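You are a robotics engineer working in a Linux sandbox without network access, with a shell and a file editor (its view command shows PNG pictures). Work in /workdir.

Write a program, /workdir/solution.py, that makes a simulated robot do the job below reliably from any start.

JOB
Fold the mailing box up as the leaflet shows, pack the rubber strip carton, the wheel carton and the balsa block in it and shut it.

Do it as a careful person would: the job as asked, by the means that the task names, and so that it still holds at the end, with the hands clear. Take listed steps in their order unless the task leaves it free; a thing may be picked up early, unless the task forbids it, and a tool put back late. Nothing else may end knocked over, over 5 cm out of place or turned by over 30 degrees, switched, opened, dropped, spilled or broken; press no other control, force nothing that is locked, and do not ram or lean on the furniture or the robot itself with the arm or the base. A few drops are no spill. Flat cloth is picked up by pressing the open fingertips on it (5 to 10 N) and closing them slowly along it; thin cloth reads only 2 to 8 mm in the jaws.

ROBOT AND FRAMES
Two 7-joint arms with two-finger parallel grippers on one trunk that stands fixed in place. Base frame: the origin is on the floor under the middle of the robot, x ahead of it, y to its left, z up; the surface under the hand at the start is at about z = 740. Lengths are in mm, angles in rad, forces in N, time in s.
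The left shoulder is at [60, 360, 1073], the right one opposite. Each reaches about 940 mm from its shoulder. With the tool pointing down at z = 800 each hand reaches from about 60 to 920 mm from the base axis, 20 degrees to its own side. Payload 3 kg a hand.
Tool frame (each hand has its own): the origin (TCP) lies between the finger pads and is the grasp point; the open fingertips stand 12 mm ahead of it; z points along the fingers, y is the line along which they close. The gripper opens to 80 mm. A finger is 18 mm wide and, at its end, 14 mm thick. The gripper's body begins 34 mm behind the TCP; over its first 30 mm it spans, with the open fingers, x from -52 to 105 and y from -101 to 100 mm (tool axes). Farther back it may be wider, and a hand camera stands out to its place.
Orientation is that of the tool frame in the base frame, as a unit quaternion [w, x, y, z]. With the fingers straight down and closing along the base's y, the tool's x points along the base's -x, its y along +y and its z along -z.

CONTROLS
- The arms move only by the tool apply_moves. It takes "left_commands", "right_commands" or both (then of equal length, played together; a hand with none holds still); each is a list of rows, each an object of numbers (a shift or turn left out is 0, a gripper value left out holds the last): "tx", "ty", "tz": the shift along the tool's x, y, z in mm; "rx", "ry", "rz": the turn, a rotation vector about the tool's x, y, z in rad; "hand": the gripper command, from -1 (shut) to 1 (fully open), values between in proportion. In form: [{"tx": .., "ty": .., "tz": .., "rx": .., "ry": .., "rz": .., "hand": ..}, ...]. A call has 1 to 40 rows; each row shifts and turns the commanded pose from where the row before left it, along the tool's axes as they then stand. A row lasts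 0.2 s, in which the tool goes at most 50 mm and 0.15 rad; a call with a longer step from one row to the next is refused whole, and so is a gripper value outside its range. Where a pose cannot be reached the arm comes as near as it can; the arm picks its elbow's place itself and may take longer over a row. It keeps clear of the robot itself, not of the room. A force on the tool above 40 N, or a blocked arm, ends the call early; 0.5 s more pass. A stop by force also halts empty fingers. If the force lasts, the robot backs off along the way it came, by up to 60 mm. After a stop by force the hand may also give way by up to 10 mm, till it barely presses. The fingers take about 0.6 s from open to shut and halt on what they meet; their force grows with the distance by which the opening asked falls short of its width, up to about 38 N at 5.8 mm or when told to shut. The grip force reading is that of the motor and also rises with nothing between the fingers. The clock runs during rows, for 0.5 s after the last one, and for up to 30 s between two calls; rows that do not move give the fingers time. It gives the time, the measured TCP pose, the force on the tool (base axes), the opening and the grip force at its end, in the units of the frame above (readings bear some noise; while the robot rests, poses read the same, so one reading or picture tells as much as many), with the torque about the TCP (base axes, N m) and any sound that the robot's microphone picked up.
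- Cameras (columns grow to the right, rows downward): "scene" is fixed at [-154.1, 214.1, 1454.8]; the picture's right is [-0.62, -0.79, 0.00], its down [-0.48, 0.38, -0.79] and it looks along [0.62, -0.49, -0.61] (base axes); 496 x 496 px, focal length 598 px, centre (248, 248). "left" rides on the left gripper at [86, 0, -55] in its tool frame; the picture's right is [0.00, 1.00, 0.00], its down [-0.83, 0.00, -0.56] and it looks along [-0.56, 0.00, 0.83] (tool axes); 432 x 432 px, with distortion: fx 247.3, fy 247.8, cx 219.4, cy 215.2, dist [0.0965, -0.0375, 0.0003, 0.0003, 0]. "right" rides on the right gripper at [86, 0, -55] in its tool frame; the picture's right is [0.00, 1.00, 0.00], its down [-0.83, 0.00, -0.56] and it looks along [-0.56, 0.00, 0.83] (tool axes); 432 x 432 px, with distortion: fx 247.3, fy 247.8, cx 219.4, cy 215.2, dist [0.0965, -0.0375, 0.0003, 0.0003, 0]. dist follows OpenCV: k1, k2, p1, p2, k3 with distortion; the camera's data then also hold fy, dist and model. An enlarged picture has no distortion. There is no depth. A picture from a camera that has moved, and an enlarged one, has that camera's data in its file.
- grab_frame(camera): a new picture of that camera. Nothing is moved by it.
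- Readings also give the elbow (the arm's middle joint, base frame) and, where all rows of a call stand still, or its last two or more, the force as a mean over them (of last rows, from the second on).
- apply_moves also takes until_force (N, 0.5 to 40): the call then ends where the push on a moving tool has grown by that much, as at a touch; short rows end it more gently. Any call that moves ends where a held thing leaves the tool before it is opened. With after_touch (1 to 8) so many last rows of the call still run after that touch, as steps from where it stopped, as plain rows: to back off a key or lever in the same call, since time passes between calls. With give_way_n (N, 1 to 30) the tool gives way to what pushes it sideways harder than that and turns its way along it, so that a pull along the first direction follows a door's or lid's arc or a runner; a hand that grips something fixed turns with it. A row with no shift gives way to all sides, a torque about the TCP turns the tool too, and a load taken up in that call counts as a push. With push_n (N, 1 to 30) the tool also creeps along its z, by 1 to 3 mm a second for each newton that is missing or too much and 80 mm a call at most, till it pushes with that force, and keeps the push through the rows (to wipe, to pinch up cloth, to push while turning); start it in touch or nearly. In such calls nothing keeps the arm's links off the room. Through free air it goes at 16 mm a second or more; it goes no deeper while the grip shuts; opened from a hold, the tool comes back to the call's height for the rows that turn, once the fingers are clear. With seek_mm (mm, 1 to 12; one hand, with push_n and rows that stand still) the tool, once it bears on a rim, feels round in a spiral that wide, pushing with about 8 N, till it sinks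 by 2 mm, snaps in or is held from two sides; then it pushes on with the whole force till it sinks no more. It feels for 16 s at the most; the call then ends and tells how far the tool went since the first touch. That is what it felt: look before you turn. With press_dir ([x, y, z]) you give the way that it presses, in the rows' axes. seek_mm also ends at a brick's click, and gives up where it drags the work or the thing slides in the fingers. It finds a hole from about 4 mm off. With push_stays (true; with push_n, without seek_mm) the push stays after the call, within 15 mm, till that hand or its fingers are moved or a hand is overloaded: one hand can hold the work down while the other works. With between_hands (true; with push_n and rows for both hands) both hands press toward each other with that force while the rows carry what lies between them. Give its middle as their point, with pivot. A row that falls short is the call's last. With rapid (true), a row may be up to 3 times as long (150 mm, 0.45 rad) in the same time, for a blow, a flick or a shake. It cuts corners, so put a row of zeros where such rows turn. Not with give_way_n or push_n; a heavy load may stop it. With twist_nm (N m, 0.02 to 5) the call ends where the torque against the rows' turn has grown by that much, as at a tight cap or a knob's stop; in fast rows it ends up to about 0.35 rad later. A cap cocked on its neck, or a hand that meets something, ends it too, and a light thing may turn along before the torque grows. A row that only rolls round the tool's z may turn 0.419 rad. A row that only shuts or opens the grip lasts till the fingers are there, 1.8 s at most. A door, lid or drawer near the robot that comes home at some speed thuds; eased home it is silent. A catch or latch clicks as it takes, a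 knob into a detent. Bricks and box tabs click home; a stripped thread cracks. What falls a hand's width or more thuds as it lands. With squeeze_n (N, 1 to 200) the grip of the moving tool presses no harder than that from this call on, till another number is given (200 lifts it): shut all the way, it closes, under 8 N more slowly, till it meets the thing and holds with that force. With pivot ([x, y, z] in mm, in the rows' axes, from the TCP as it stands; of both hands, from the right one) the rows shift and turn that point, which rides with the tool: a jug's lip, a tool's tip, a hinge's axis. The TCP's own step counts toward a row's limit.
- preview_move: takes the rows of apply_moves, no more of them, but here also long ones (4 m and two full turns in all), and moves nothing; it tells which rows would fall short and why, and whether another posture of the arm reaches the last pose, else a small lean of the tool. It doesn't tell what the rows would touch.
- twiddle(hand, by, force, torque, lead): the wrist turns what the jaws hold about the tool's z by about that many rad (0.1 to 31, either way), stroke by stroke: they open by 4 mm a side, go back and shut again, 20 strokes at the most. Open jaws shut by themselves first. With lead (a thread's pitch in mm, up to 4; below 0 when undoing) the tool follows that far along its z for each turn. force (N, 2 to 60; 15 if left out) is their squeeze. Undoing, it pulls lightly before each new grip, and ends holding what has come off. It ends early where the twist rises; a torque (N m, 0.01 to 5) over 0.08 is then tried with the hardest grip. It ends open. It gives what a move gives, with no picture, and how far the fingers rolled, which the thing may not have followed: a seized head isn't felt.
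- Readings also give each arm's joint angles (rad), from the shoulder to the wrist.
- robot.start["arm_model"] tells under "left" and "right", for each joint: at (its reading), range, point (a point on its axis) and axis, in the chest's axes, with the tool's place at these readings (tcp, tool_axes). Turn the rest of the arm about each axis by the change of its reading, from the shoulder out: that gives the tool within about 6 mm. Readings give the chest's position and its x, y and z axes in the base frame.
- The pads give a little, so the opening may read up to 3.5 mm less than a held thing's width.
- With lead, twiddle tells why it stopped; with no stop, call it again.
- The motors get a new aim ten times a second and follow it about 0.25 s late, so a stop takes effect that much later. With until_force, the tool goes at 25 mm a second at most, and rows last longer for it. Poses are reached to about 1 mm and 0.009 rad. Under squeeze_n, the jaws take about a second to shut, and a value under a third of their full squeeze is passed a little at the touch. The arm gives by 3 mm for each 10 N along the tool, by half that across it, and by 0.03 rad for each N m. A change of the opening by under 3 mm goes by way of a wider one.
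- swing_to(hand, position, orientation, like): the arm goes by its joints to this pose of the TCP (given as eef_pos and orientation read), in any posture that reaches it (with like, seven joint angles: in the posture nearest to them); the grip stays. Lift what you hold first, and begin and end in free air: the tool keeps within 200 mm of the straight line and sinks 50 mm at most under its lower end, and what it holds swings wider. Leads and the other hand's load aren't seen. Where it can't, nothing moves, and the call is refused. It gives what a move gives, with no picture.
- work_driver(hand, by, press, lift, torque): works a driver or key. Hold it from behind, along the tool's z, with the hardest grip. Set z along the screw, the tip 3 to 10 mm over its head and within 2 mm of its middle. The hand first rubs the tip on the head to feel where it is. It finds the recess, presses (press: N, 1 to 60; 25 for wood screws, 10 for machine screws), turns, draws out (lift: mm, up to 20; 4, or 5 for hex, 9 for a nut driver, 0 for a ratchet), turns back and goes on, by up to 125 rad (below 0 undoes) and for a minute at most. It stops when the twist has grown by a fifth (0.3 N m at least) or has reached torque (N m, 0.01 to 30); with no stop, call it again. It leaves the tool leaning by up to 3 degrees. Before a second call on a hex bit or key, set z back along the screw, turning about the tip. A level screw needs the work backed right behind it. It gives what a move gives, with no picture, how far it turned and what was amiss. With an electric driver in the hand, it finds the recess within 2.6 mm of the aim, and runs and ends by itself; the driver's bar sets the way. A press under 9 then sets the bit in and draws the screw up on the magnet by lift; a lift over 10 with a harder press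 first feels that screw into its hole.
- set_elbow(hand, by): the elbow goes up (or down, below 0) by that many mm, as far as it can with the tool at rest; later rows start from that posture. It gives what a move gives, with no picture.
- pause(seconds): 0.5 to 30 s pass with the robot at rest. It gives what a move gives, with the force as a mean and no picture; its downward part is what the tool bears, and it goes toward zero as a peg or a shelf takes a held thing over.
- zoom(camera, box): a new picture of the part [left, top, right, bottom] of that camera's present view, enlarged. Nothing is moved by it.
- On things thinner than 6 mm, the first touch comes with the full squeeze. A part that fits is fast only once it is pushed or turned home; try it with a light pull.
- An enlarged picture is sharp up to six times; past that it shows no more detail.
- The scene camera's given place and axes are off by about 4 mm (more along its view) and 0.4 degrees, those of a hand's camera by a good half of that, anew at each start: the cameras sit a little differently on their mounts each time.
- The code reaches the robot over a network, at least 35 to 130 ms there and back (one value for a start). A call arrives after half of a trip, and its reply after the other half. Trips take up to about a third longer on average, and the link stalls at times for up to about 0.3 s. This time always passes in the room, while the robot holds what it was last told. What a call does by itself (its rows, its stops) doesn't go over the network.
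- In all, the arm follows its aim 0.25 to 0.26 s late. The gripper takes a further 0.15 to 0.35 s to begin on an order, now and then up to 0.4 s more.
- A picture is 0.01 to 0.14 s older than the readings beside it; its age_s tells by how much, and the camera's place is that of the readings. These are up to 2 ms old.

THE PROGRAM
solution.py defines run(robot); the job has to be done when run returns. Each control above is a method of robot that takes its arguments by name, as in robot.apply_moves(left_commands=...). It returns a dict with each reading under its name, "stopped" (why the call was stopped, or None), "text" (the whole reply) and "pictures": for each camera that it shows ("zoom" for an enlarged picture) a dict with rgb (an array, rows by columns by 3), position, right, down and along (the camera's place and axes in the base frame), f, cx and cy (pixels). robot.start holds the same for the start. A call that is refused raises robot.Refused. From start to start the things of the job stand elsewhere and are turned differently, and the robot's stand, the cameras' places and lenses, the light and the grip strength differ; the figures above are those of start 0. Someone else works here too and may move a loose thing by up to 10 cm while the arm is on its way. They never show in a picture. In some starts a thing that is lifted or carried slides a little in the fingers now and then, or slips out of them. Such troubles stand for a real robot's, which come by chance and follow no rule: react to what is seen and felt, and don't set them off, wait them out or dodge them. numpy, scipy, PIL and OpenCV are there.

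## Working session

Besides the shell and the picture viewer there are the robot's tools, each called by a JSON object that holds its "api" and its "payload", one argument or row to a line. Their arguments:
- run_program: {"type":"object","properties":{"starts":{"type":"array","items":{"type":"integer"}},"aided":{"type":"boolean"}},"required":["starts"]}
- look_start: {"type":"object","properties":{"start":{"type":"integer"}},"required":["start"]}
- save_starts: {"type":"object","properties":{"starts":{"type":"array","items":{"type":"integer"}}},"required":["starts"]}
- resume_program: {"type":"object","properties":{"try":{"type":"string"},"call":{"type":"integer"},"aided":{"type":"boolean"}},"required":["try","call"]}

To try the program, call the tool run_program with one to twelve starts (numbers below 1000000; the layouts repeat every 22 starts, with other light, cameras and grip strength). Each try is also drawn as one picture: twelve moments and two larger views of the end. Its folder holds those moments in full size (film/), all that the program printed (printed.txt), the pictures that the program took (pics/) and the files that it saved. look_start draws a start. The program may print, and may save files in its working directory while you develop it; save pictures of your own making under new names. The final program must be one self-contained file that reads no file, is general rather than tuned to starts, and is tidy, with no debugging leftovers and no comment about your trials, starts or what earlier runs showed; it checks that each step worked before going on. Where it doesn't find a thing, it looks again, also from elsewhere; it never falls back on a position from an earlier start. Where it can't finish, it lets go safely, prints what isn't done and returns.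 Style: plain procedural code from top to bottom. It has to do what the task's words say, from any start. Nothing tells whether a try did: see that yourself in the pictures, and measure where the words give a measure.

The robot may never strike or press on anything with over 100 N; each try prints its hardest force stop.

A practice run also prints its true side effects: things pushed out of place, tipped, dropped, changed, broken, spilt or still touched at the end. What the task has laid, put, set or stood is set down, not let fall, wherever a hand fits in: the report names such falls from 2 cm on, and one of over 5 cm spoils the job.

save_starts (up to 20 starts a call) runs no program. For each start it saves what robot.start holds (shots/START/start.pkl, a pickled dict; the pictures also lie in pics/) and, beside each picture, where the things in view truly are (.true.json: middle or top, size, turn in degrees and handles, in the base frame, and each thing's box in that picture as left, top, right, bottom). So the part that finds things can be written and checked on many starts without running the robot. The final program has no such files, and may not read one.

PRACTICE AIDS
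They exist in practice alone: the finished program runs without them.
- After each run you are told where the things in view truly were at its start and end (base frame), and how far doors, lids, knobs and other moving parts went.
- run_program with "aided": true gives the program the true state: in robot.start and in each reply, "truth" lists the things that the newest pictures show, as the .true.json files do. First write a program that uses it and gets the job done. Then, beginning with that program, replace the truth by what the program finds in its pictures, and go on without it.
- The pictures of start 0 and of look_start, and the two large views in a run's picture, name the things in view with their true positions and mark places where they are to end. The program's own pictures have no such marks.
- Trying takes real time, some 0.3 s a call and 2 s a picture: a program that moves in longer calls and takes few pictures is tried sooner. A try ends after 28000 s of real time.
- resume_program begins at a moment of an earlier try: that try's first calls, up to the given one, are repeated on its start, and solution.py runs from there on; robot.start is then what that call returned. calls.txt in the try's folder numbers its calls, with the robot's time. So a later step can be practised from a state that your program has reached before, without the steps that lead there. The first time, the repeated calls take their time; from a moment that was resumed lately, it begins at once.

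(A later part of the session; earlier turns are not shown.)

```bash
cd /workdir/src; cat c_model.py d_plan.py e_move.py
```

```text
# ---------------------------------------------------------------- the box and the things

# Each panel of the flat blank: its parent, a point of its crease, the azimuth from the crease outward, its outline.
PANELS = {
    "bottom": (None, (0, 0), 0, [(-96.5, -79), (96.5, -79), (96.5, 79), (-96.5, 79)]),
    "front wall": ("bottom", (0, -79), -90, [(-98, -79), (-98, -124.5), (98, -124.5), (98, -79)]),
    "wall top": ("front wall", (0, -124.5), -90, [(-94, -124.5), (-94, -130.7), (94, -130.7), (94, -124.5)]),
    "inner wall": ("wall top", (0, -130.7), -90, [(-94, -130.7), (-91, -174.6), (91, -174.6), (94, -130.7)]),
    "back wall": ("bottom", (0, 79), 90, [(-96.5, 79), (-96.5, 124), (96.5, 124), (96.5, 79)]),
    "lid": ("back wall", (0, 124), 90, [(-92, 124), (-92, 272), (92, 272), (92, 124)]),
    "flap": ("lid", (0, 272), 90, [(-88, 272), (-76, 310), (76, 310), (88, 272)]),
}
SIDES = {-1: "left side", 1: "right side"}
WINGS = {-1: "left wing", 1: "right wing"}
EARS = {(-1, -1): "left front ear", (1, -1): "right front ear", (-1, 1): "left back ear", (1, 1): "right back ear"}
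for sx in (-1, 1):
    PANELS[SIDES[sx]] = ("bottom", (96.5 * sx, 0), 90 - 90 * sx,
                         [(x * sx, y) for x, y in ((96.5, -75.6), (141.5, -75.6), (141.5, 75.6), (96.5, 75.6))])
    PANELS[WINGS[sx]] = ("lid", (92 * sx, 0), 90 - 90 * sx,
                         [(x * sx, y) for x, y in ((92, 130.5), (106, 136.5), (118, 149), (129, 171), (129, 251.5), (92, 266))])
    for sy, end in ((-1, 135), (1, 128)):
        PANELS[EARS[sx, sy]] = (SIDES[sx], (0, 75.6 * sy), 90 * sy,
                                [(x * sx, y * sy) for x, y in ((99.7, 75.6), (99.7, end), (130, end), (140, end - 20), (140, 75.6))])
# For the panels that come to stand with a cut edge uppermost: at which corner of the outline that edge begins.
TOP_EDGE = {"flap": 1, **dict.fromkeys(SIDES.values(), 1), **dict.fromkeys(WINGS.values(), 3), **dict.fromkeys(EARS.values(), 3)}

# Each thing to pack: its size and its place (x, y, yaw) in the box, which leaves room for the fingers.
THINGS = {
    "rubber strip carton": ((70, 45, 28), (-3, 48, 0)),
    "wheel carton": ((55, 45, 26), (-44, -14, 90)),
    "balsa block": ((75, 35, 25), (32, -24, 0)),
}


def panel_frames(angles):
    """For each panel, the rotation and shift that take it from the flat blank to where it is folded."""
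    frames = {"bottom": (np.eye(3), np.zeros(3))}
    for name, (parent, crease, outward, _) in PANELS.items():
        if parent:
            rotation, shift = frames[parent]
            fold, pivot = turn(heading(outward - 90), angles[name]), vec(*crease, CARD / 2)
            frames[name] = rotation @ fold, rotation @ (pivot - fold @ pivot) + shift
    return frames


def lies_flat(name):
    return name is None or abs(S["angles"][name]) < 3 and lies_flat(PANELS[name][0])


def inside(outline, points):
    """Which points lie within a convex outline."""
    corners = np.array(outline, float)
    edges, rays = np.roll(corners, -1, 0) - corners, points[..., None, :2] - corners
    crossed = edges[:, 0] * rays[..., 1] - edges[:, 1] * rays[..., 0]
    return (crossed >= 0).all(-1) | (crossed <= 0).all(-1)


# ---------------------------------------------------------------- planning

CELL = 4.0                  # the maps of the table: cell size, first corner, cells along x and y
MAP_CORNER = vec(60, -900)
MAP_SHAPE = (290, 450)
PARK = {hand: (vec(440, 600 * side, 1120), tool(90 * side)) for hand, side in SIDE.items()}


def map_at(grid, points):
    cells = np.round((points[..., :2] - MAP_CORNER) / CELL).astype(int)
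    return grid[np.clip(cells[..., 0], 0, MAP_SHAPE[0] - 1), np.clip(cells[..., 1], 0, MAP_SHAPE[1] - 1)]


def block_gap(points, centre, axes, half):
    return np.linalg.norm(np.maximum(abs((points - centre) @ axes) - half, 0), axis=-1)


def room_gap(balls, spare=()):
    """The least gap of an arm's postures to all around it, apart from the panels and things in spare."""
    radius = BALLS[:, 4]
    gaps = [(balls[..., :-2, 2] - radius[:-2] - TABLE).min()]
    for height, away in S["clutter"]:
        gaps.append((np.hypot(map_at(away, balls), np.maximum(balls[..., 2] - TABLE - height, 0)) - radius).min())
    for side in SIDE.values():
        gaps.append((block_gap(balls, vec(60, 360 * side, 900), np.eye(3), vec(105, 105, 230)) - radius)[..., 4:].min())
    for name, place in S["things"].items():
        if name not in spare:
            gaps.append((block_gap(balls, *frame(place), THINGS[name][0] / vec(2, 2, 1)) - radius).min())
    if S["box"] is not None:
        in_box = to_box(balls)
        for name, (rotation, shift) in panel_frames(S["angles"]).items():
            if name not in spare and not lies_flat(name):
                low, high = np.min(PANELS[name][3], 0), np.max(PANELS[name][3], 0)
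                middle = rotation @ vec(*(low + high) / 2, CARD / 2) + shift
                gap = block_gap(in_box, middle, rotation, vec(*(high - low) / 2, CARD / 2)) - radius
                gaps.append(gap[..., :-2].min())
                gaps[-1] += 12 * (gaps[-1] > 0)             # the box is known closely, so it needs less room
        if S["packed"] and "bottom" not in spare:
            gaps.append((block_gap(in_box, np.zeros(3), np.eye(3), vec(60, 70, 31)) - radius)[..., :-2].min())
    return min(gaps)


def key_of(hand, option):
    return hand, *(np.round(option.get(field, 0), 1).tobytes() for field in ("rotation", "point", "at"))


def postures(hand, option):
    """The ways in which an arm goes through an option's poses: each with its merit, first joints and balls."""
    ways = []
    reach = max(np.linalg.norm(p - 207 * r[:, 2] - vec(60, 360 * SIDE[hand], 1073)) for p, r in option["poses"])
    if option.get("hand", hand) != hand or reach > 810:
        return ways
    cost = option.get("cost", 0) + 20 * S["tried"].count(key_of(hand, option))      # a repeated step is done another way
    for swivel in (15, 35, 55, 75):
        joints, reached = posture_for(hand, option["poses"][0], swivel)
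        path = [joints]
        for pose in option["poses"][1:]:
            if reached:
                joints, reached = joints_for(hand, pose, joints)
                path.append(joints)
        path = np.array(path)
        margin = min((path - JOINT_LOW).min(), (JOINT_HIGH - path).min(), (path[:, 3].min() - 0.6) / 2)
        if reached and margin > 0.04:
            balls = np.array([balls_of(hand, joints) for joints in path])
            room = room_gap(balls, option.get("spare", ()))
            if room > 2:
                merit = 100 * min(margin, 0.3) + 2 * min(room, 14) - 0.05 * abs(swivel - 40) - cost
                ways.append((merit, path[0], balls))
    return ways


def choose(works, holds=None):
    """The best option for a working hand and for the other one, which is parked if it has nothing to hold; or None."""
    best = None
    for hand, other in OTHER.items():
        working = [(way, option) for option in works for way in postures(hand, option)]
        others = [{"poses": [PARK[other]]}] if holds is None else holds
        holding = [(way, option) for option in others for way in postures(other, option)] if working else []
        for work_way, work in working:
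            for hold_way, hold in holding:
                merit = work_way[0] + hold_way[0]
                if work.get("pair") == hold.get("pair") and (best is None or merit + 35 > best[0]):
                    gap = arm_gap(work_way[2][:, None], hold_way[2])
                    if gap > 10 and (best is None or merit + min(gap, 35) > best[0]):
                        best = (merit + min(gap, 35), dict(work, hand=hand, joints=work_way[1]),
                                dict(hold, hand=other, joints=hold_way[1]))
    return best and best[1:]


def swing_path(hand, start, end):
    """The balls along a swing by the joints, or None where it is unsafe or the robot would refuse it."""
    path = np.array([balls_of(hand, joints) for joints in np.linspace(start, end, int(abs(end - start).max() / 0.06) + 2)])
    tcp = path[:, -1]
    line = tcp[-1] - tcp[0]
    share = np.clip((tcp - tcp[0]) @ line / max(line @ line, 1), 0, 1)
    if np.linalg.norm(tcp - tcp[0] - share[:, None] * line, axis=1).max() > 185:
        return None
    lowest = min(tcp[0, 2], tcp[-1, 2])
    if tcp[:, 2].min() < max(lowest - 40, min(lowest - 5, TABLE + 100)):
        return None
    return path if room_gap(path) > min(20, room_gap(path[[0, -1]]) - 3) else None


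def route(goals, barred):
    """The shortest list of swings that brings the hands to their goals with the arms clear of each other, or None."""
    stops = {}
    for hand in SIDE:
        here = (pose_of(hand), joints_of(hand))
        stops[hand] = [here, goals.get(hand, here)]
        for pose, joints in stops[hand][:2]:
            high = raised(pose, max(TABLE + 340 - pose[0][2], 60))
            drawn_in = 0.85 * high[0] + 0.15 * vec(60, 360 * SIDE[hand], high[0][2] - 400)
            for via in (drawn_in, high[0], (high[0] + PARK[hand][0]) / 2, PARK[hand][0]):
                there, reached = joints_for(hand, (via, pose[1]), joints, 40)
                if reached:
                    joints = there
                    stops[hand].append(((via, pose[1]), joints))
        stops[hand].append((PARK[hand], posture_for(hand, PARK[hand], 35)[0]))
    balls = {hand: [balls_of(hand, joints) for _, joints in stops[hand]] for hand in SIDE}
    first = tuple(int(hand not in goals) for hand in SIDE)
    paths, done, queue = {}, set(), [(0, first, first, [])]
    while queue:
        cost, state, before, swings = heapq.heappop(queue)
        if state in done:
            continue
        if swings:
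            hand = swings[-1][0]
            k = list(SIDE).index(hand)
            leg = (hand, before[k], state[k])
            if leg not in paths:
                paths[leg] = swing_path(hand, stops[hand][before[k]][1], stops[hand][state[k]][1])
            path, still = paths[leg], balls[OTHER[hand]][state[1 - k]]
            ends = [balls[hand][before[k]], balls[hand][state[k]]]
            if path is None or arm_gap(path, still) < max(8, min(35, arm_gap(np.array(ends), still) - 3)):
                continue
        if state == (1, 1):
            return swings
        done.add(state)
        for k, hand in enumerate(SIDE):
            for n, (pose, joints) in enumerate(stops[hand]):
                if n != state[k] and (hand, *np.round(pose[0] / 10)) not in barred:
                    after = (n, state[1]) if k == 0 else (state[0], n)
                    length = 1 + abs(joints - stops[hand][state[k]][1]).max()
                    heapq.heappush(queue, (cost + length + 1e-6 * len(queue), after, state, swings + [(hand, pose, joints)]))
    return None


# ---------------------------------------------------------------- moving

def call(control, **arguments):
    reply = getattr(S["robot"], control)(**arguments)
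    S["readings"].update(reply)
    S["clicks"] += sum(line.count("click") for line in reply["text"].split("\n") if "heard" in line)
    return reply


def pose_of(hand):
    w, x, y, z = S["readings"][hand + "_orientation"]
    return vec(*S["readings"][hand + "_eef_pos"]), Rotation.from_quat([x, y, z, w]).as_matrix()


def joints_of(hand):
    return vec(*S["readings"][hand + "_joint angles"])


def width_of(hand):
    return S["readings"][hand + "_grip_width"]


def tips_of(hand):
    position, rotation = pose_of(hand)
    return to_box(position + TIP * rotation[:, 2])


def force_on(hand):
    return vec(*S["readings"][hand + "_ft_force"]) @ frame()[1]


def rows_through(hand, poses, step=45.0):
    """The rows that take a hand straight through poses, or None if the arms would touch on the way."""
    position, rotation = S["aim"][hand]
    joints, still = joints_of(hand), balls_of(OTHER[hand], joints_of(OTHER[hand]))
    least = min(4, arm_gap(balls_of(hand, joints), still) - 2)
    rows = []
    for pose in poses:
        shift, spin = pose[0] - position, rotation_vector(rotation.T @ pose[1])
        count = int(max(np.linalg.norm(shift) / step, np.linalg.norm(spin) / 0.14)) + 1
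        for _ in range(count):
            rows.append(dict(zip(("tx", "ty", "tz", "rx", "ry", "rz"), (np.r_[shift @ rotation, spin] / count).tolist())))
            position, rotation = position + shift / count, rotation @ Rotation.from_rotvec(spin / count).as_matrix()
            joints = joints_for(hand, (position, rotation), joints)[0]
            if arm_gap(balls_of(hand, joints), still) < least:
                return None
    return rows


def move(hand, poses, step=45.0, grip=None, rest=0, **options):
    """Takes a hand straight through poses, in rows of at most step. Tells whether it ended at a touch."""
    rows = rows_through(hand, poses, step)
    if rows is None:
        raise RuntimeError("the arms would touch")
    rows += [{"tx": 0.0} for _ in range(rest)]
    if grip is not None:
        rows[0]["hand"] = grip / 40 - 1
    for first in range(0, len(rows), 40):
        reply = call("apply_moves", **{hand + "_commands": rows[first:first + 40]}, **options)
        if reply["stopped"] or "out of reach" in reply["text"]:
            S["aim"][hand] = pose_of(hand)
            if "until_force" in options and reply["stopped"] and "limit" not in reply["stopped"]:
                return True
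            if reply["stopped"] or np.linalg.norm(pose_of(hand)[0] - poses[-1][0]) > 4:
                S["aim"][OTHER[hand]] = pose_of(OTHER[hand]) if reply["stopped"] else S["aim"][OTHER[hand]]
                raise RuntimeError(f"the {hand} hand did not get through: {reply['stopped'] or 'out of reach'}")
            return False
    S["aim"][hand] = poses[-1]
    return False


def set_grip(hand, width, **options):
    call("apply_moves", **{hand + "_commands": [{"hand": width / 40 - 1}]}, **options)


def lift(hand, height=HOVER):
    """Straight up till the fingertips are at least this high, or slanting where the other arm is in the way."""
    by = TABLE + height + TIP - S["aim"][hand][0][2]
    if by > 1:
        first, last = raised(S["aim"][hand], min(by, 12)), raised(S["aim"][hand], by)
        ways = [[first, (last[0] + aside * heading(azimuth), last[1])] for aside in (0, 25, 50, 90) for azimuth in range(0, 360, 45)]
        move(hand, next((way for way in ways if rows_through(hand, way)), ways[0]))


def go(options):
    """Swings the hands of chosen options to their first poses."""
    if options is None:
        raise RuntimeError("no posture of the arms reaches there")
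    barred, keys = set(), [key_of(option["hand"], option) for option in options]
    S["tried"] += keys
    while True:
        goals = {option["hand"]: (option["poses"][0], option["joints"]) for option in options
                 if abs(option["joints"] - joints_of(option["hand"])).max() > 0.06
                 or np.linalg.norm(option["poses"][0][0] - S["aim"][option["hand"]][0]) > 10}
        swings = route(goals, barred) if goals else []
        if swings is None:
            S["tried"] += 2 * keys
            raise RuntimeError("no safe way for the arms")
        for hand, pose, joints in swings:
            x, y, z, w = Rotation.from_matrix(pose[1]).as_quat().tolist()
            try:
                reply = call("swing_to", hand=hand, position=pose[0].tolist(), orientation=[w, x, y, z], like=joints.tolist())
            except S["robot"].Refused:
                barred.add((hand, *np.round(pose[0] / 10)))
                break
            S["aim"][hand] = pose_of(hand) if reply["stopped"] else pose
            if reply["stopped"]:
                raise RuntimeError(f"the {hand} arm was stopped: {reply['stopped']}")
        else:
            return


def bear_down(hand, force):
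    """Lowers a hand that is in touch till it presses straight down with a force, which then stays."""
    for _ in range(6):
        lack = force * UP - S["readings"][hand + "_ft_force"]
        if abs(lack[2]) < 2.5 and np.linalg.norm(lack) < 5:
            return
        move(hand, [(S["aim"][hand][0] - np.clip(lack / 3.2, -5, 5), S["aim"][hand][1])], step=1.6)
    if force_on(hand)[2] < force / 2:
        raise RuntimeError("nothing firm to press on")


def back_off():
    """Eases off what the hands push against, sets down or lets go what they hold and lifts them clear."""
    for hand in SIDE:
        force = vec(*S["readings"][hand + "_ft_force"])
        sideways = np.hypot(*force[:2])
        if sideways > max(3, force[2]):
            move(hand, [(pose_of(hand)[0] + 10 * force * [1, 1, 0] / sideways, S["aim"][hand][1])], step=8)
    for hand in sorted(SIDE, key=lambda hand: S["readings"][hand + "_ft_force"][2]):
        if S["readings"][hand + "_grasp_force"] > 5 and width_of(hand) > 1.5:
            if width_of(hand) > 20:
                move(hand, [raised(S["aim"][hand], TABLE + TIP + 3 - S["aim"][hand][0][2])], until_force=4)
            set_grip(hand, min(width_of(hand) + 14, 80))
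        lift(hand)
```

```bash
cd /workdir/src; cat f_see.py g_find.py h_things.py i_look.py
```

```text
# ---------------------------------------------------------------- pictures

def prepare(picture, hand, joints):
    """Adds what the searches need: colours relative to the table's wood, and the arms that may hide things."""
    rgb = cv2.GaussianBlur(picture["rgb"].astype(np.float32), (0, 0), 0.6)
    red, green, blue = np.moveaxis(np.log(rgb + 8), 2, 0)
    if (rgb[..., 1] > 250).mean() > 0.4:        # over-exposed: only blue still tells wood from card
        green = np.where((rgb[..., 1] > 248) & (rgb[..., 2] < 246), blue + 0.3, green)
    red = np.where(rgb[..., 0] > 248, np.maximum(red, green + 0.62 * (green - blue)), red)
    colours = np.dstack([red - blue, green - (red + blue) / 2, green])      # warmth, greenness, brightness
    woody = colours[(colours[..., 0] > 0.25) & (colours[..., 0] < 0.8) & (abs(colours[..., 1] - 0.05) < 0.1)]
    wood = vec(0.5, 0.06, 5.1)
    if len(woody) > 2000:
        paleness = woody[:, 1] + 0.1 * woody[:, 2]      # the floor is darker and redder than the table
        wood = np.median(woody[paleness > np.percentile(paleness, 55)], 0)
    arms = [np.c_[balls_of(arm, joints[arm]), BALLS[:, 4] + 6][BALL_LINK < (6 if arm == hand else 8)] for arm in SIDE]
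    return dict(picture, hand=hand, rgb=rgb, colours=(colours - wood).astype(np.float32), arms=np.vstack(arms),
                axes=np.column_stack([picture["right"], picture["down"], picture["along"]]))


def take_picture(hand):
    return prepare(call("grab_frame", camera=hand)["pictures"][hand], hand, {arm: joints_of(arm) for arm in SIDE})


def project(picture, points, mount=None):
    """Pixels of points in the base frame, allowing for how the camera sits on its mount."""
    mount = S["mounts"][picture["hand"]] if mount is None else mount
    rays = ((points - picture["position"]) @ picture["axes"] - mount[:3]) @ Rotation.from_rotvec(mount[3:], degrees=True).as_matrix()
    x, y = np.clip(np.moveaxis(rays[..., :2] / np.maximum(rays[..., 2:], 1), -1, 0), -1.2, 1.2)
    k1, k2, p1, p2, k3 = picture["dist"]
    r2 = x * x + y * y
    grown = 1 + r2 * (k1 + r2 * (k2 + r2 * k3))
    return np.stack([picture["cx"] + picture["f"] * (x * grown + 2 * p1 * x * y + p2 * (r2 + 2 * x * x)),
                     picture["cy"] + picture["fy"] * (y * grown + p1 * (r2 + 2 * y * y) + 2 * p2 * x * y)], -1)


def in_view(picture, points):
    """Which points the picture shows above its own fingers and past the arms."""
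    pixels = project(picture, points)
    shown = (pixels.min(-1) > 3) & (pixels[..., 0] < picture["rgb"].shape[1] - 4) & (pixels[..., 1] < picture["cy"] + 0.23 * picture["fy"])
    rays = points - picture["position"]
    length = np.linalg.norm(rays, axis=-1)
    for ball in picture["arms"]:
        centre = ball[:3] - picture["position"]
        along = rays @ centre / length
        shown &= (centre @ centre - along ** 2 > ball[3] ** 2) | (along < 0) | (along > length + ball[3])
    return shown


def sample(image, pixels):
    pixels = pixels.astype(np.float32)
    return cv2.remap(image, pixels[..., 0], pixels[..., 1], cv2.INTER_LINEAR, borderMode=cv2.BORDER_REPLICATE)


def grid_points(corner, shape, cell, height):
    x, y = np.meshgrid(corner[0] + cell * np.arange(shape[0]), corner[1] + cell * np.arange(shape[1]), indexing="ij")
    return np.dstack([x, y, np.full(shape, TABLE + height)])


def from_above(picture, points):
    """The picture's colours at a grid of points, and which of them it shows."""
    return sample(picture["colours"], project(picture, points)), in_view(picture, points)


def is_card(colours):
    return (colours[..., 0] < -0.22) & (colours[..., 0] > -0.75) & (abs(colours[..., 1] + 0.06) < 0.09) & (colours[..., 2] > -0.35)


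def is_wood(colours):
    return (abs(colours[..., 0]) < 0.17) & (abs(colours[..., 1]) < 0.04) & (abs(colours[..., 2] + 0.15) < 0.45)


def is_floor(colours):
    return colours @ [-0.1, 1, 0.04] < -0.02


def to_cells(points):
    """Map cells of points, as OpenCV draws them."""
    return np.round((points[..., 1::-1] - MAP_CORNER[::-1]) / CELL).astype(np.int32)


def draw_box(place):
    """The map cells under the box as it is folded now."""
    drawn = np.zeros(MAP_SHAPE, np.uint8)
    for name, (rotation, shift) in panel_frames(S["angles"]).items():
        corners = np.c_[PANELS[name][3], np.zeros(len(PANELS[name][3]))] @ rotation.T + shift
        cv2.fillPoly(drawn, [to_cells(to_base(corners, place))], 1)
    return drawn


def grown(mask, by):
    size = 2 * int(abs(by) / CELL) + 1
    return (cv2.dilate if by > 0 else cv2.erode)(mask.astype(np.uint8), cv2.getStructuringElement(cv2.MORPH_ELLIPSE, (size, size)))


# ---------------------------------------------------------------- finding the box

def search_box(pictures):
    """The place at which the box's outline best matches the card seen from above."""
    points = grid_points(MAP_CORNER, MAP_SHAPE, CELL, CARD)
    votes, views = np.zeros(MAP_SHAPE), np.zeros(MAP_SHAPE)
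    for picture in pictures:
        colours, shown = from_above(picture, points)
        votes += shown * (2.0 * is_card(colours) - 1)
        views += shown
    card = (votes / np.maximum(views, 1)).astype(np.float32)
    middle, best = MAP_CORNER + 100 * CELL, (-np.inf, None)
    for yaw in range(-180, 180, 4):
        drawn = draw_box((*middle, yaw))[:201, :201]
        ring = grown(drawn, 24) - grown(drawn, 4)
        match = cv2.filter2D(card, -1, (drawn / drawn.sum() - ring / ring.sum()).astype(np.float32), borderType=cv2.BORDER_CONSTANT)
        if match.max() > best[0]:
            best = match.max(), vec(*(MAP_CORNER + CELL * vec(*np.unravel_index(match.argmax(), MAP_SHAPE))), yaw)
    return best[1]


def along_edge(start, end, spacing=7.0):
    count = int(np.linalg.norm(end - start) / spacing)
    return start + (np.arange(count)[:, None] + 1) / (count + 1) * (end - start)


def top_edge(name, angles):
    """Points along the cut edge that is uppermost when a panel stands, and the direction of that edge."""
    start, end = (vec(*corner, CARD / 2) for corner in PANELS[name][3][TOP_EDGE[name]:][:2])
    rotation, shift = panel_frames(angles)[name]
    return along_edge(start, end, np.linalg.norm(end - start) / 14) @ rotation.T + shift, rotation @ (end - start)


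def box_edges():
    """Points on the box's sharp edges, each with the edge's direction and the way out of the card.

    A flat panel shows as a bright rim against the table. The cut edge of a standing one and the slots for
    the tabs show as dark lines, which have no way out.
    """
    rows = []
    flat = [name for name in PANELS if lies_flat(name)]
    for name in flat:
        corners = np.c_[PANELS[name][3], np.full(len(PANELS[name][3]), CARD)]
        for start, end in zip(corners, np.roll(corners, -1, 0)):
            out = np.cross(end - start, UP) / np.linalg.norm(end - start)
            out *= np.sign(out @ (start - corners.mean(0)))
            for point in along_edge(start, end):
                beside = [other for other in PANELS if inside(PANELS[other][3], point + 5 * out)]
                if not beside or all(other in EARS.values() and other not in flat and PANELS[other][0] != name for other in beside):
                    rows.append([point - 0.6 * out, end - start, out])
    covered = [ear for (_, sy), ear in EARS.items() if S["angles"]["inner wall" if sy < 0 else "lid"]]
    for name in TOP_EDGE:
        if 60 < S["angles"][name] < 120 and name not in covered and (PANELS[name][0] != "lid" or "lid" in flat):
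            points, direction = top_edge(name, S["angles"])
            rows += [[point, direction, np.zeros(3)] for point in points]
    if S["angles"]["inner wall"] > 60:
        rows += [[point, heading(0), heading(-90)] for point in along_edge(vec(-85, -80.5, 47.5), vec(85, -80.5, 47.5), 5)]
    else:
        rows += [[vec(sx * x, -72.8, 2), heading(0), np.zeros(3)] for sx in SIDES for x in range(39, 69, 4)]
    return np.array(rows)


def unhidden(picture, points):
    """Which points of the box's frame no standing panel or arm hides."""
    shown = in_view(picture, to_base(points))
    for name, (rotation, shift) in panel_frames(S["angles"]).items():
        if not lies_flat(name):
            eye, flat = (to_box(picture["position"]) - shift) @ rotation - CARD / 2 * UP, (points - shift) @ rotation - CARD / 2 * UP
            share = eye[2] / (eye[2] - flat[:, 2] + 1e-9)
            shown &= ~((share > 0) & (share < 0.97) & inside(PANELS[name][3], eye + share[:, None] * (flat - eye)))
    return shown


def across_edge(picture, points, directions):
    """The pixels of edge points and the picture's direction across the edge at each."""
    pixels = project(picture, points)
    along = project(picture, points + directions / np.linalg.norm(directions, axis=-1, keepdims=True)) - pixels
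    return pixels, along[:, ::-1] * [1, -1] / (np.linalg.norm(along, axis=1, keepdims=True) + 1e-9)


def brown_line(picture, pixels, across, offsets):
    """How much darker and browner than its neighbours the picture is at offsets across an edge."""
    spread = max(2.0, 0.018 * picture["f"] * 180 / (picture["position"][2] - TABLE))
    left, middle, right = (sample(picture["colours"], pixels[:, None] + (offsets + aside)[:, None] * across[:, None])
                           for aside in (-spread, 0, spread))
    darker = (0.6 * np.minimum(left, right) + 0.4 * np.maximum(left, right) - middle)[..., 2]
    browner = [1.5 * (middle - beside)[..., 0] for beside in (left, right)]
    return np.clip(darker, np.minimum(*browner), np.maximum(*browner))


def match_edges(picture, edges, reach):
    """Looks across each edge for where it truly is. Gives the points found, their pixels and directions across."""
    edges = edges[unhidden(picture, edges[:, 0]) & unhidden(picture, edges[:, 0] + 5 * edges[:, 2])]
    if len(edges) == 0:
        return np.zeros((0, 3)), np.zeros((0, 2)), np.zeros((0, 2)), 0
    points = to_base(edges[:, 0])
    pixels, across = across_edge(picture, points, edges[:, 1] @ frame()[1].T)
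    outward = ((project(picture, to_base(edges[:, 0] + edges[:, 2])) - pixels) * across).sum(1)
    across *= np.where(outward < 0, -1, 1)[:, None]
    offsets = np.arange(-reach, reach + 0.1, 0.25)
    within, beyond = (sample(picture["rgb"][..., 2], pixels[:, None] + (offsets + aside)[:, None] * across[:, None]) for aside in (-1, 1))
    rim = (within - beyond) / (within.max(1, keepdims=True) + 10)
    strength = np.where(edges[:, 2].any(1)[:, None], rim, brown_line(picture, pixels, across, offsets) / 2)
    found = strength.max(1) > 0.04
    best = offsets[(strength * (1 - 0.3 * (offsets / reach) ** 2)).argmax(1)]
    return edges[found, 0], (pixels + best[:, None] * across)[found], across[found], len(edges)


def fit_box(pictures, slack=10.0, calibrate=False):
    """Fits the box's place to the edges in pictures, and with calibrate the cameras' mounts too.

    The slack is how far off the place may be. Tells whether enough of the edges were found where they should be.
    """
    edges, before = box_edges(), S["box"].copy()
    mount_slack = np.tile([1.25, 1.25, 1.25, 0.125, 0.125, 0.125], 2)

    def misses(values):
        mounts = dict(zip(SIDE, values[3:].reshape(2, 6))) if calibrate else S["mounts"]
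        return np.concatenate([((project(picture, to_base(points, values[:3]), mounts[picture["hand"]]) - pixels) * across).sum(1)
                               for picture, (points, pixels, across, _) in zip(pictures, matches)])

    def weighted(values):
        return np.r_[misses(values) * weights, (values[:3] - before) * [1, 1, 2.5] / slack, values[3:] / mount_slack[:len(values) - 3]]

    values = np.r_[S["box"], S["mounts"]["left"], S["mounts"]["right"]] if calibrate else S["box"].copy()
    for reach in (12, 8, 5, 3, 2) if slack > 5 else (5, 3, 2):
        matches = [match_edges(picture, edges, reach) for picture in pictures]
        for _ in range(2):
            weights = 1 / np.sqrt(1 + (misses(values) / (0.35 * reach)) ** 2)
            values = least_squares(weighted, values, method="lm").x
        S["box"] = values[:3]
        if calibrate:
            S["mounts"] = dict(zip(SIDE, values[3:].reshape(2, 6)))
    close, looked_for = (abs(misses(values)) < 1.3).sum(), sum(match[3] for match in matches)
    S["fit"] = int(close), looked_for
    if close >= max(4 * slack, 0.5 * looked_for):
        return True
    S["box"] = before
    return False


def standing_angle(picture, name):
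    """The angle at which a panel's cut edge shows best, or 0 if the panel does not stand."""
    angles, scores = np.arange(-30 if name in EARS.values() else 35, 120, 1.0), []
    for angle in angles:
        points, direction = top_edge(name, dict(S["angles"], **{name: angle}))
        pixels, across = across_edge(picture, to_base(points), frame()[1] @ direction)
        darkness = brown_line(picture, pixels, across, np.zeros(1))[:, 0][in_view(picture, to_base(points))]
        scores.append(np.clip(darkness, -0.1, 0.6).mean() if len(darkness) >= 5 else -0.1)
    scores = np.convolve(scores, [0.25, 0.5, 0.25], "same")
    S["score"] = scores.max()
    return max(angles[scores.argmax()], 0.0) if scores.max() > 0.06 else 0.0



# ---------------------------------------------------------------- finding the things and the free table

def shares_of(pictures, points, tests):
    """For each colour test, its mean over the pictures that show a grid point. Nearer pictures count more."""
    sums, total = np.zeros((len(tests), *points.shape[:2])), np.zeros(points.shape[:2])
    for picture in pictures:
        colours, shown = from_above(picture, points)
        weight = shown * (500 / np.linalg.norm(points - picture["position"], axis=-1)) ** 4
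        sums += [weight * test(colours) for test in tests]
        total += weight
    return (sums / np.maximum(total, 1e-9)).astype(np.float32)


def own_colour(name, colours, cell):
    """How much each colour is like a carton's printed band, or like balsa."""
    warmth, greenness, brightness = np.moveaxis(colours, -1, 0)
    tint = greenness - 0.15 * warmth            # zero for the table, for white card and for any blend of them
    if name == "balsa block":                   # paler than the wood around it, which may lie in a hand's shadow
        pale, wood = brightness - greenness - warmth / 2, is_wood(colours).astype(np.float32)
        pale -= cv2.GaussianBlur(pale * wood, (0, 0), 40 / cell) / (cv2.GaussianBlur(wood, (0, 0), 40 / cell) + 0.05)
        return np.clip(pale / 0.16, 0, 1) * (warmth > -0.29) * (greenness > -0.035) * (tint < 0.08)
    return np.clip(tint / (0.1 if name == "rubber strip carton" else -0.1) - 0.2, 0, 1) * (warmth > -0.55)


def search_thing(name, pictures, middle, reach, cell):
    """The place (x, y, yaw) at which a thing's top face shows best, or None if nothing looks like it."""
    length, width, height = THINGS[name][0]
    corner = middle[:2] - reach
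    points = grid_points(corner, [int(2 * reach / cell)] * 2, cell, height)
    own, card, wood = shares_of(pictures, points, [lambda colours: own_colour(name, colours, cell), is_card, is_wood])
    if name != "balsa block":                   # a wide patch of the colour belongs to something else
        own *= 1 - grown(grown(own > 0.5, -32 * CELL / cell), 44 * CELL / cell)
    else:                                       # the block's dark sides count with the table
        wood = cv2.morphologyEx(wood, cv2.MORPH_CLOSE, np.ones([2 * int(11 / cell) + 1] * 2))
    ground = np.maximum(wood, card * map_at(grown(draw_box(S["box"]), 20), points))
    offsets = np.dstack(np.meshgrid(*[cell * np.arange(-int(56 / cell), int(56 / cell) + 1)] * 2, indexing="ij"))
    best = 0, None
    for yaw in np.arange(0, 180 if name == "balsa block" else 360, 2 * cell):
        x, y = np.moveaxis(offsets @ turn(UP, yaw)[:2, :2], -1, 0)
        past_end, past_side = abs(x) - length / 2, abs(y) - width / 2
        face = np.clip(0.5 - np.maximum(past_end, past_side) / cell, 0, 1)
        ends, sides = ((one > 1) & (one < 10) & (other < 0) for one, other in ((past_end, past_side), (past_side, past_end)))
        if name == "balsa block":
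            around, parts = np.maximum(ground - own, 0), [(own, face), (own, face)]
        else:
            band, margin = (face * np.clip(0.5 + (sign * y - width / 4) / cell, 0, 1) for sign in (1, -1))
            around, parts = np.maximum(ground, 0.6 * own), [(own, band), (card, margin), (np.maximum(card, own), face)]
        parts += [(np.sqrt(around), strip & (axis * sign > 0)) for strip, axis in ((ends, x), (sides, y)) for sign in (1, -1)]
        match = np.prod([cv2.filter2D(image, -1, (part / part.sum()).astype(np.float32), borderType=cv2.BORDER_CONSTANT)
                         for image, part in parts], 0)
        if match.max() > best[0]:
            best = match.max(), vec(*corner + cell * vec(*np.unravel_index(match.argmax(), match.shape)), yaw)
    S["score"] = best[0]
    return best[1] if best[0] > 0.13 else None


def draw_thing(name, place):
    drawn = np.zeros(MAP_SHAPE, np.uint8)
    corners = vec((1, 1, 0), (1, -1, 0), (-1, -1, 0), (-1, 1, 0)) * THINGS[name][0] / 2
    return cv2.fillPoly(drawn, [to_cells(to_base(corners, place))], 1)


def distance_from(mask):
    return CELL * cv2.distanceTransform(1 - mask.astype(np.uint8), cv2.DIST_L2, 5)


def map_table(pictures):
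    """Maps where the table is bare, where other things lie on it and where the tall leaflets stand."""
    points = grid_points(MAP_CORNER, MAP_SHAPE, CELL, 0)
    wood, card, floor, seen = shares_of(pictures, points, [is_wood, is_card, is_floor, lambda colours: 1])
    ours = grown(draw_box(S["box"]), 8)
    for name, place in S["things"].items():
        ours |= grown(draw_thing(name, place), 16)
    tabletop = np.where(ours, 0, wood * (1 - floor) - floor)
    best = -np.inf, None
    for azimuth in range(-60, 61):                  # the front edge is the line that best parts table from floor
        ahead = np.clip(points @ heading(azimuth) / CELL, 0, 200).astype(int)
        step = np.correlate(np.bincount(ahead.ravel(), tabletop.ravel()), [-1] * 5 + [1] * 5)[25:120]
        if step.max() > best[0]:
            best = step.max(), ahead >= step.argmax() + 30
    behind_edge = grown(best[1], -8) > 0
    bare = grown(grown((wood > 0.25) | (ours > 0), 8), -8) > 0
    tall = grown(grown(grown((card > 0.5) & (ours == 0), 12), -56), 52) & ~bare
    tall |= grown(tall, 200) & (seen < 0.5)
    strewn = grown(grown(~bare & behind_edge, -8), 8)
    S["table"] = distance_from(1 - grown(grown(bare & best[1] & (grown(floor * (1 - ours) > 0.6, -4) == 0), -24), 24))
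    S["clutter"] = [(42, distance_from(strewn)), (110, distance_from(grown(strewn, -64))), (275, distance_from(tall))]


# ---------------------------------------------------------------- looking

BASE = (0, 0, 0)            # the place whose frame has the base's axes


def view_option(point, camera, height, place=None, **more):
    """The pose in which a hand's camera looks down from a height above a point."""
    rotation = tool(camera, 21, camera + 180)
    return dict(more, rotation=rotation, point=point, poses=[tips_at(vec(*point, height) - rotation @ vec(86, 0, -55 - TIP), rotation, place)])


def look_from(point, height, place=None, cameras=(90, -90, 0, 180), **more):
    """A picture from above a point, or from as near to it as an arm comes."""
    for aside in (0, 70, 140, 220, 300):
        chosen = choose([view_option(point + aside * heading(azimuth)[:2], camera, height, place, **more)
                         for camera in cameras for azimuth in (range(0, 360, 60) if aside else [0])])
        if chosen:
            break
    go(chosen)
    return take_picture(chosen[0]["hand"])


def look_over_table(ahead):
    """Two pictures from high up that together show the table."""
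    go(choose([view_option((ahead, 230), 90, 560, BASE, hand="left")], [view_option((ahead, -270), -90, 560, BASE, hand="right")]))
    return [take_picture(hand) for hand in SIDE]


def find_thing(name, pictures):
    """Finds a thing in the pictures, or else in new ones from other places, which join them."""
    for point in ((450, -450), (700, -250), (700, 50), (450, -100), (450, 300), None):
        place = search_thing(name, pictures, vec(640, -120), 600, CELL)
        if place is not None:
            S["things"][name] = place
            return
        if point is None:
            raise RuntimeError(f"the {name} is not to be seen")
        pictures.append(look_from(point, 440, BASE))


def survey():
    """Finds the flat blank and the things, calibrates the hand cameras on the blank and maps the table."""
    for hand in SIDE:
        lift(hand, 340)
    pictures = look_over_table(560 - 50 * (S["failures"] % 3))
    S["box"] = search_box(pictures)
    pictures += [look_from(vec(0, 90), 440, cameras=[90], hand="left"), look_from(vec(0, 210), 440, cameras=[0, 180], hand="left"),
                 look_from(vec(0, -70), 440, cameras=[-90], hand="right"), look_from(vec(0, -230), 440, cameras=[0, 180], hand="right")]
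    S["box"] = search_box(pictures[2:])
    if not fit_box(pictures[2:], calibrate=True):
        S["box"] = None
        raise RuntimeError("the box is not to be seen")
    for name in THINGS:
        find_thing(name, pictures)
    pictures.append(look_from(np.mean(list(S["things"].values()), 0)[:2], 500, BASE))
    for name in THINGS:
        find_thing(name, pictures)
    map_table(pictures)


def shows_all_of(picture, place):
    return in_view(picture, to_base([50 * heading(azimuth) + 27 * UP for azimuth in range(0, 360, 45)], place)).all()


def find_box():
    """Finds the box again from above, and the things that lie around it. Gives the picture."""
    pictures = [look_from(vec(0, 0 if S["angles"]["lid"] else 120 if S["packed"] else 45), 420)]
    if not fit_box(pictures):
        before = S["box"]
        pictures.append(look_from(vec(0, 0 if S["packed"] else 150), 500))
        S["box"] = search_box(pictures)
        if np.linalg.norm((S["box"] - before) * [1, 1, 3]) > 220 or not fit_box(pictures):
            S["box"] = before
            raise RuntimeError("the box is not to be seen")
    for name, place in S["things"].items():
        seen = search_thing(name, pictures, place, 170, CELL) if shows_all_of(pictures[0], place) else None
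        if seen is not None and shows_all_of(pictures[0], seen):
            S["things"][name] = seen
    return pictures[0]


def glance(options):
    """Checks the box's place from where the hands hover."""
    if not fit_box([take_picture(option["hand"]) for option in options if "rotation" in option], slack=1.0):
        raise RuntimeError("the box is not where it was")
```

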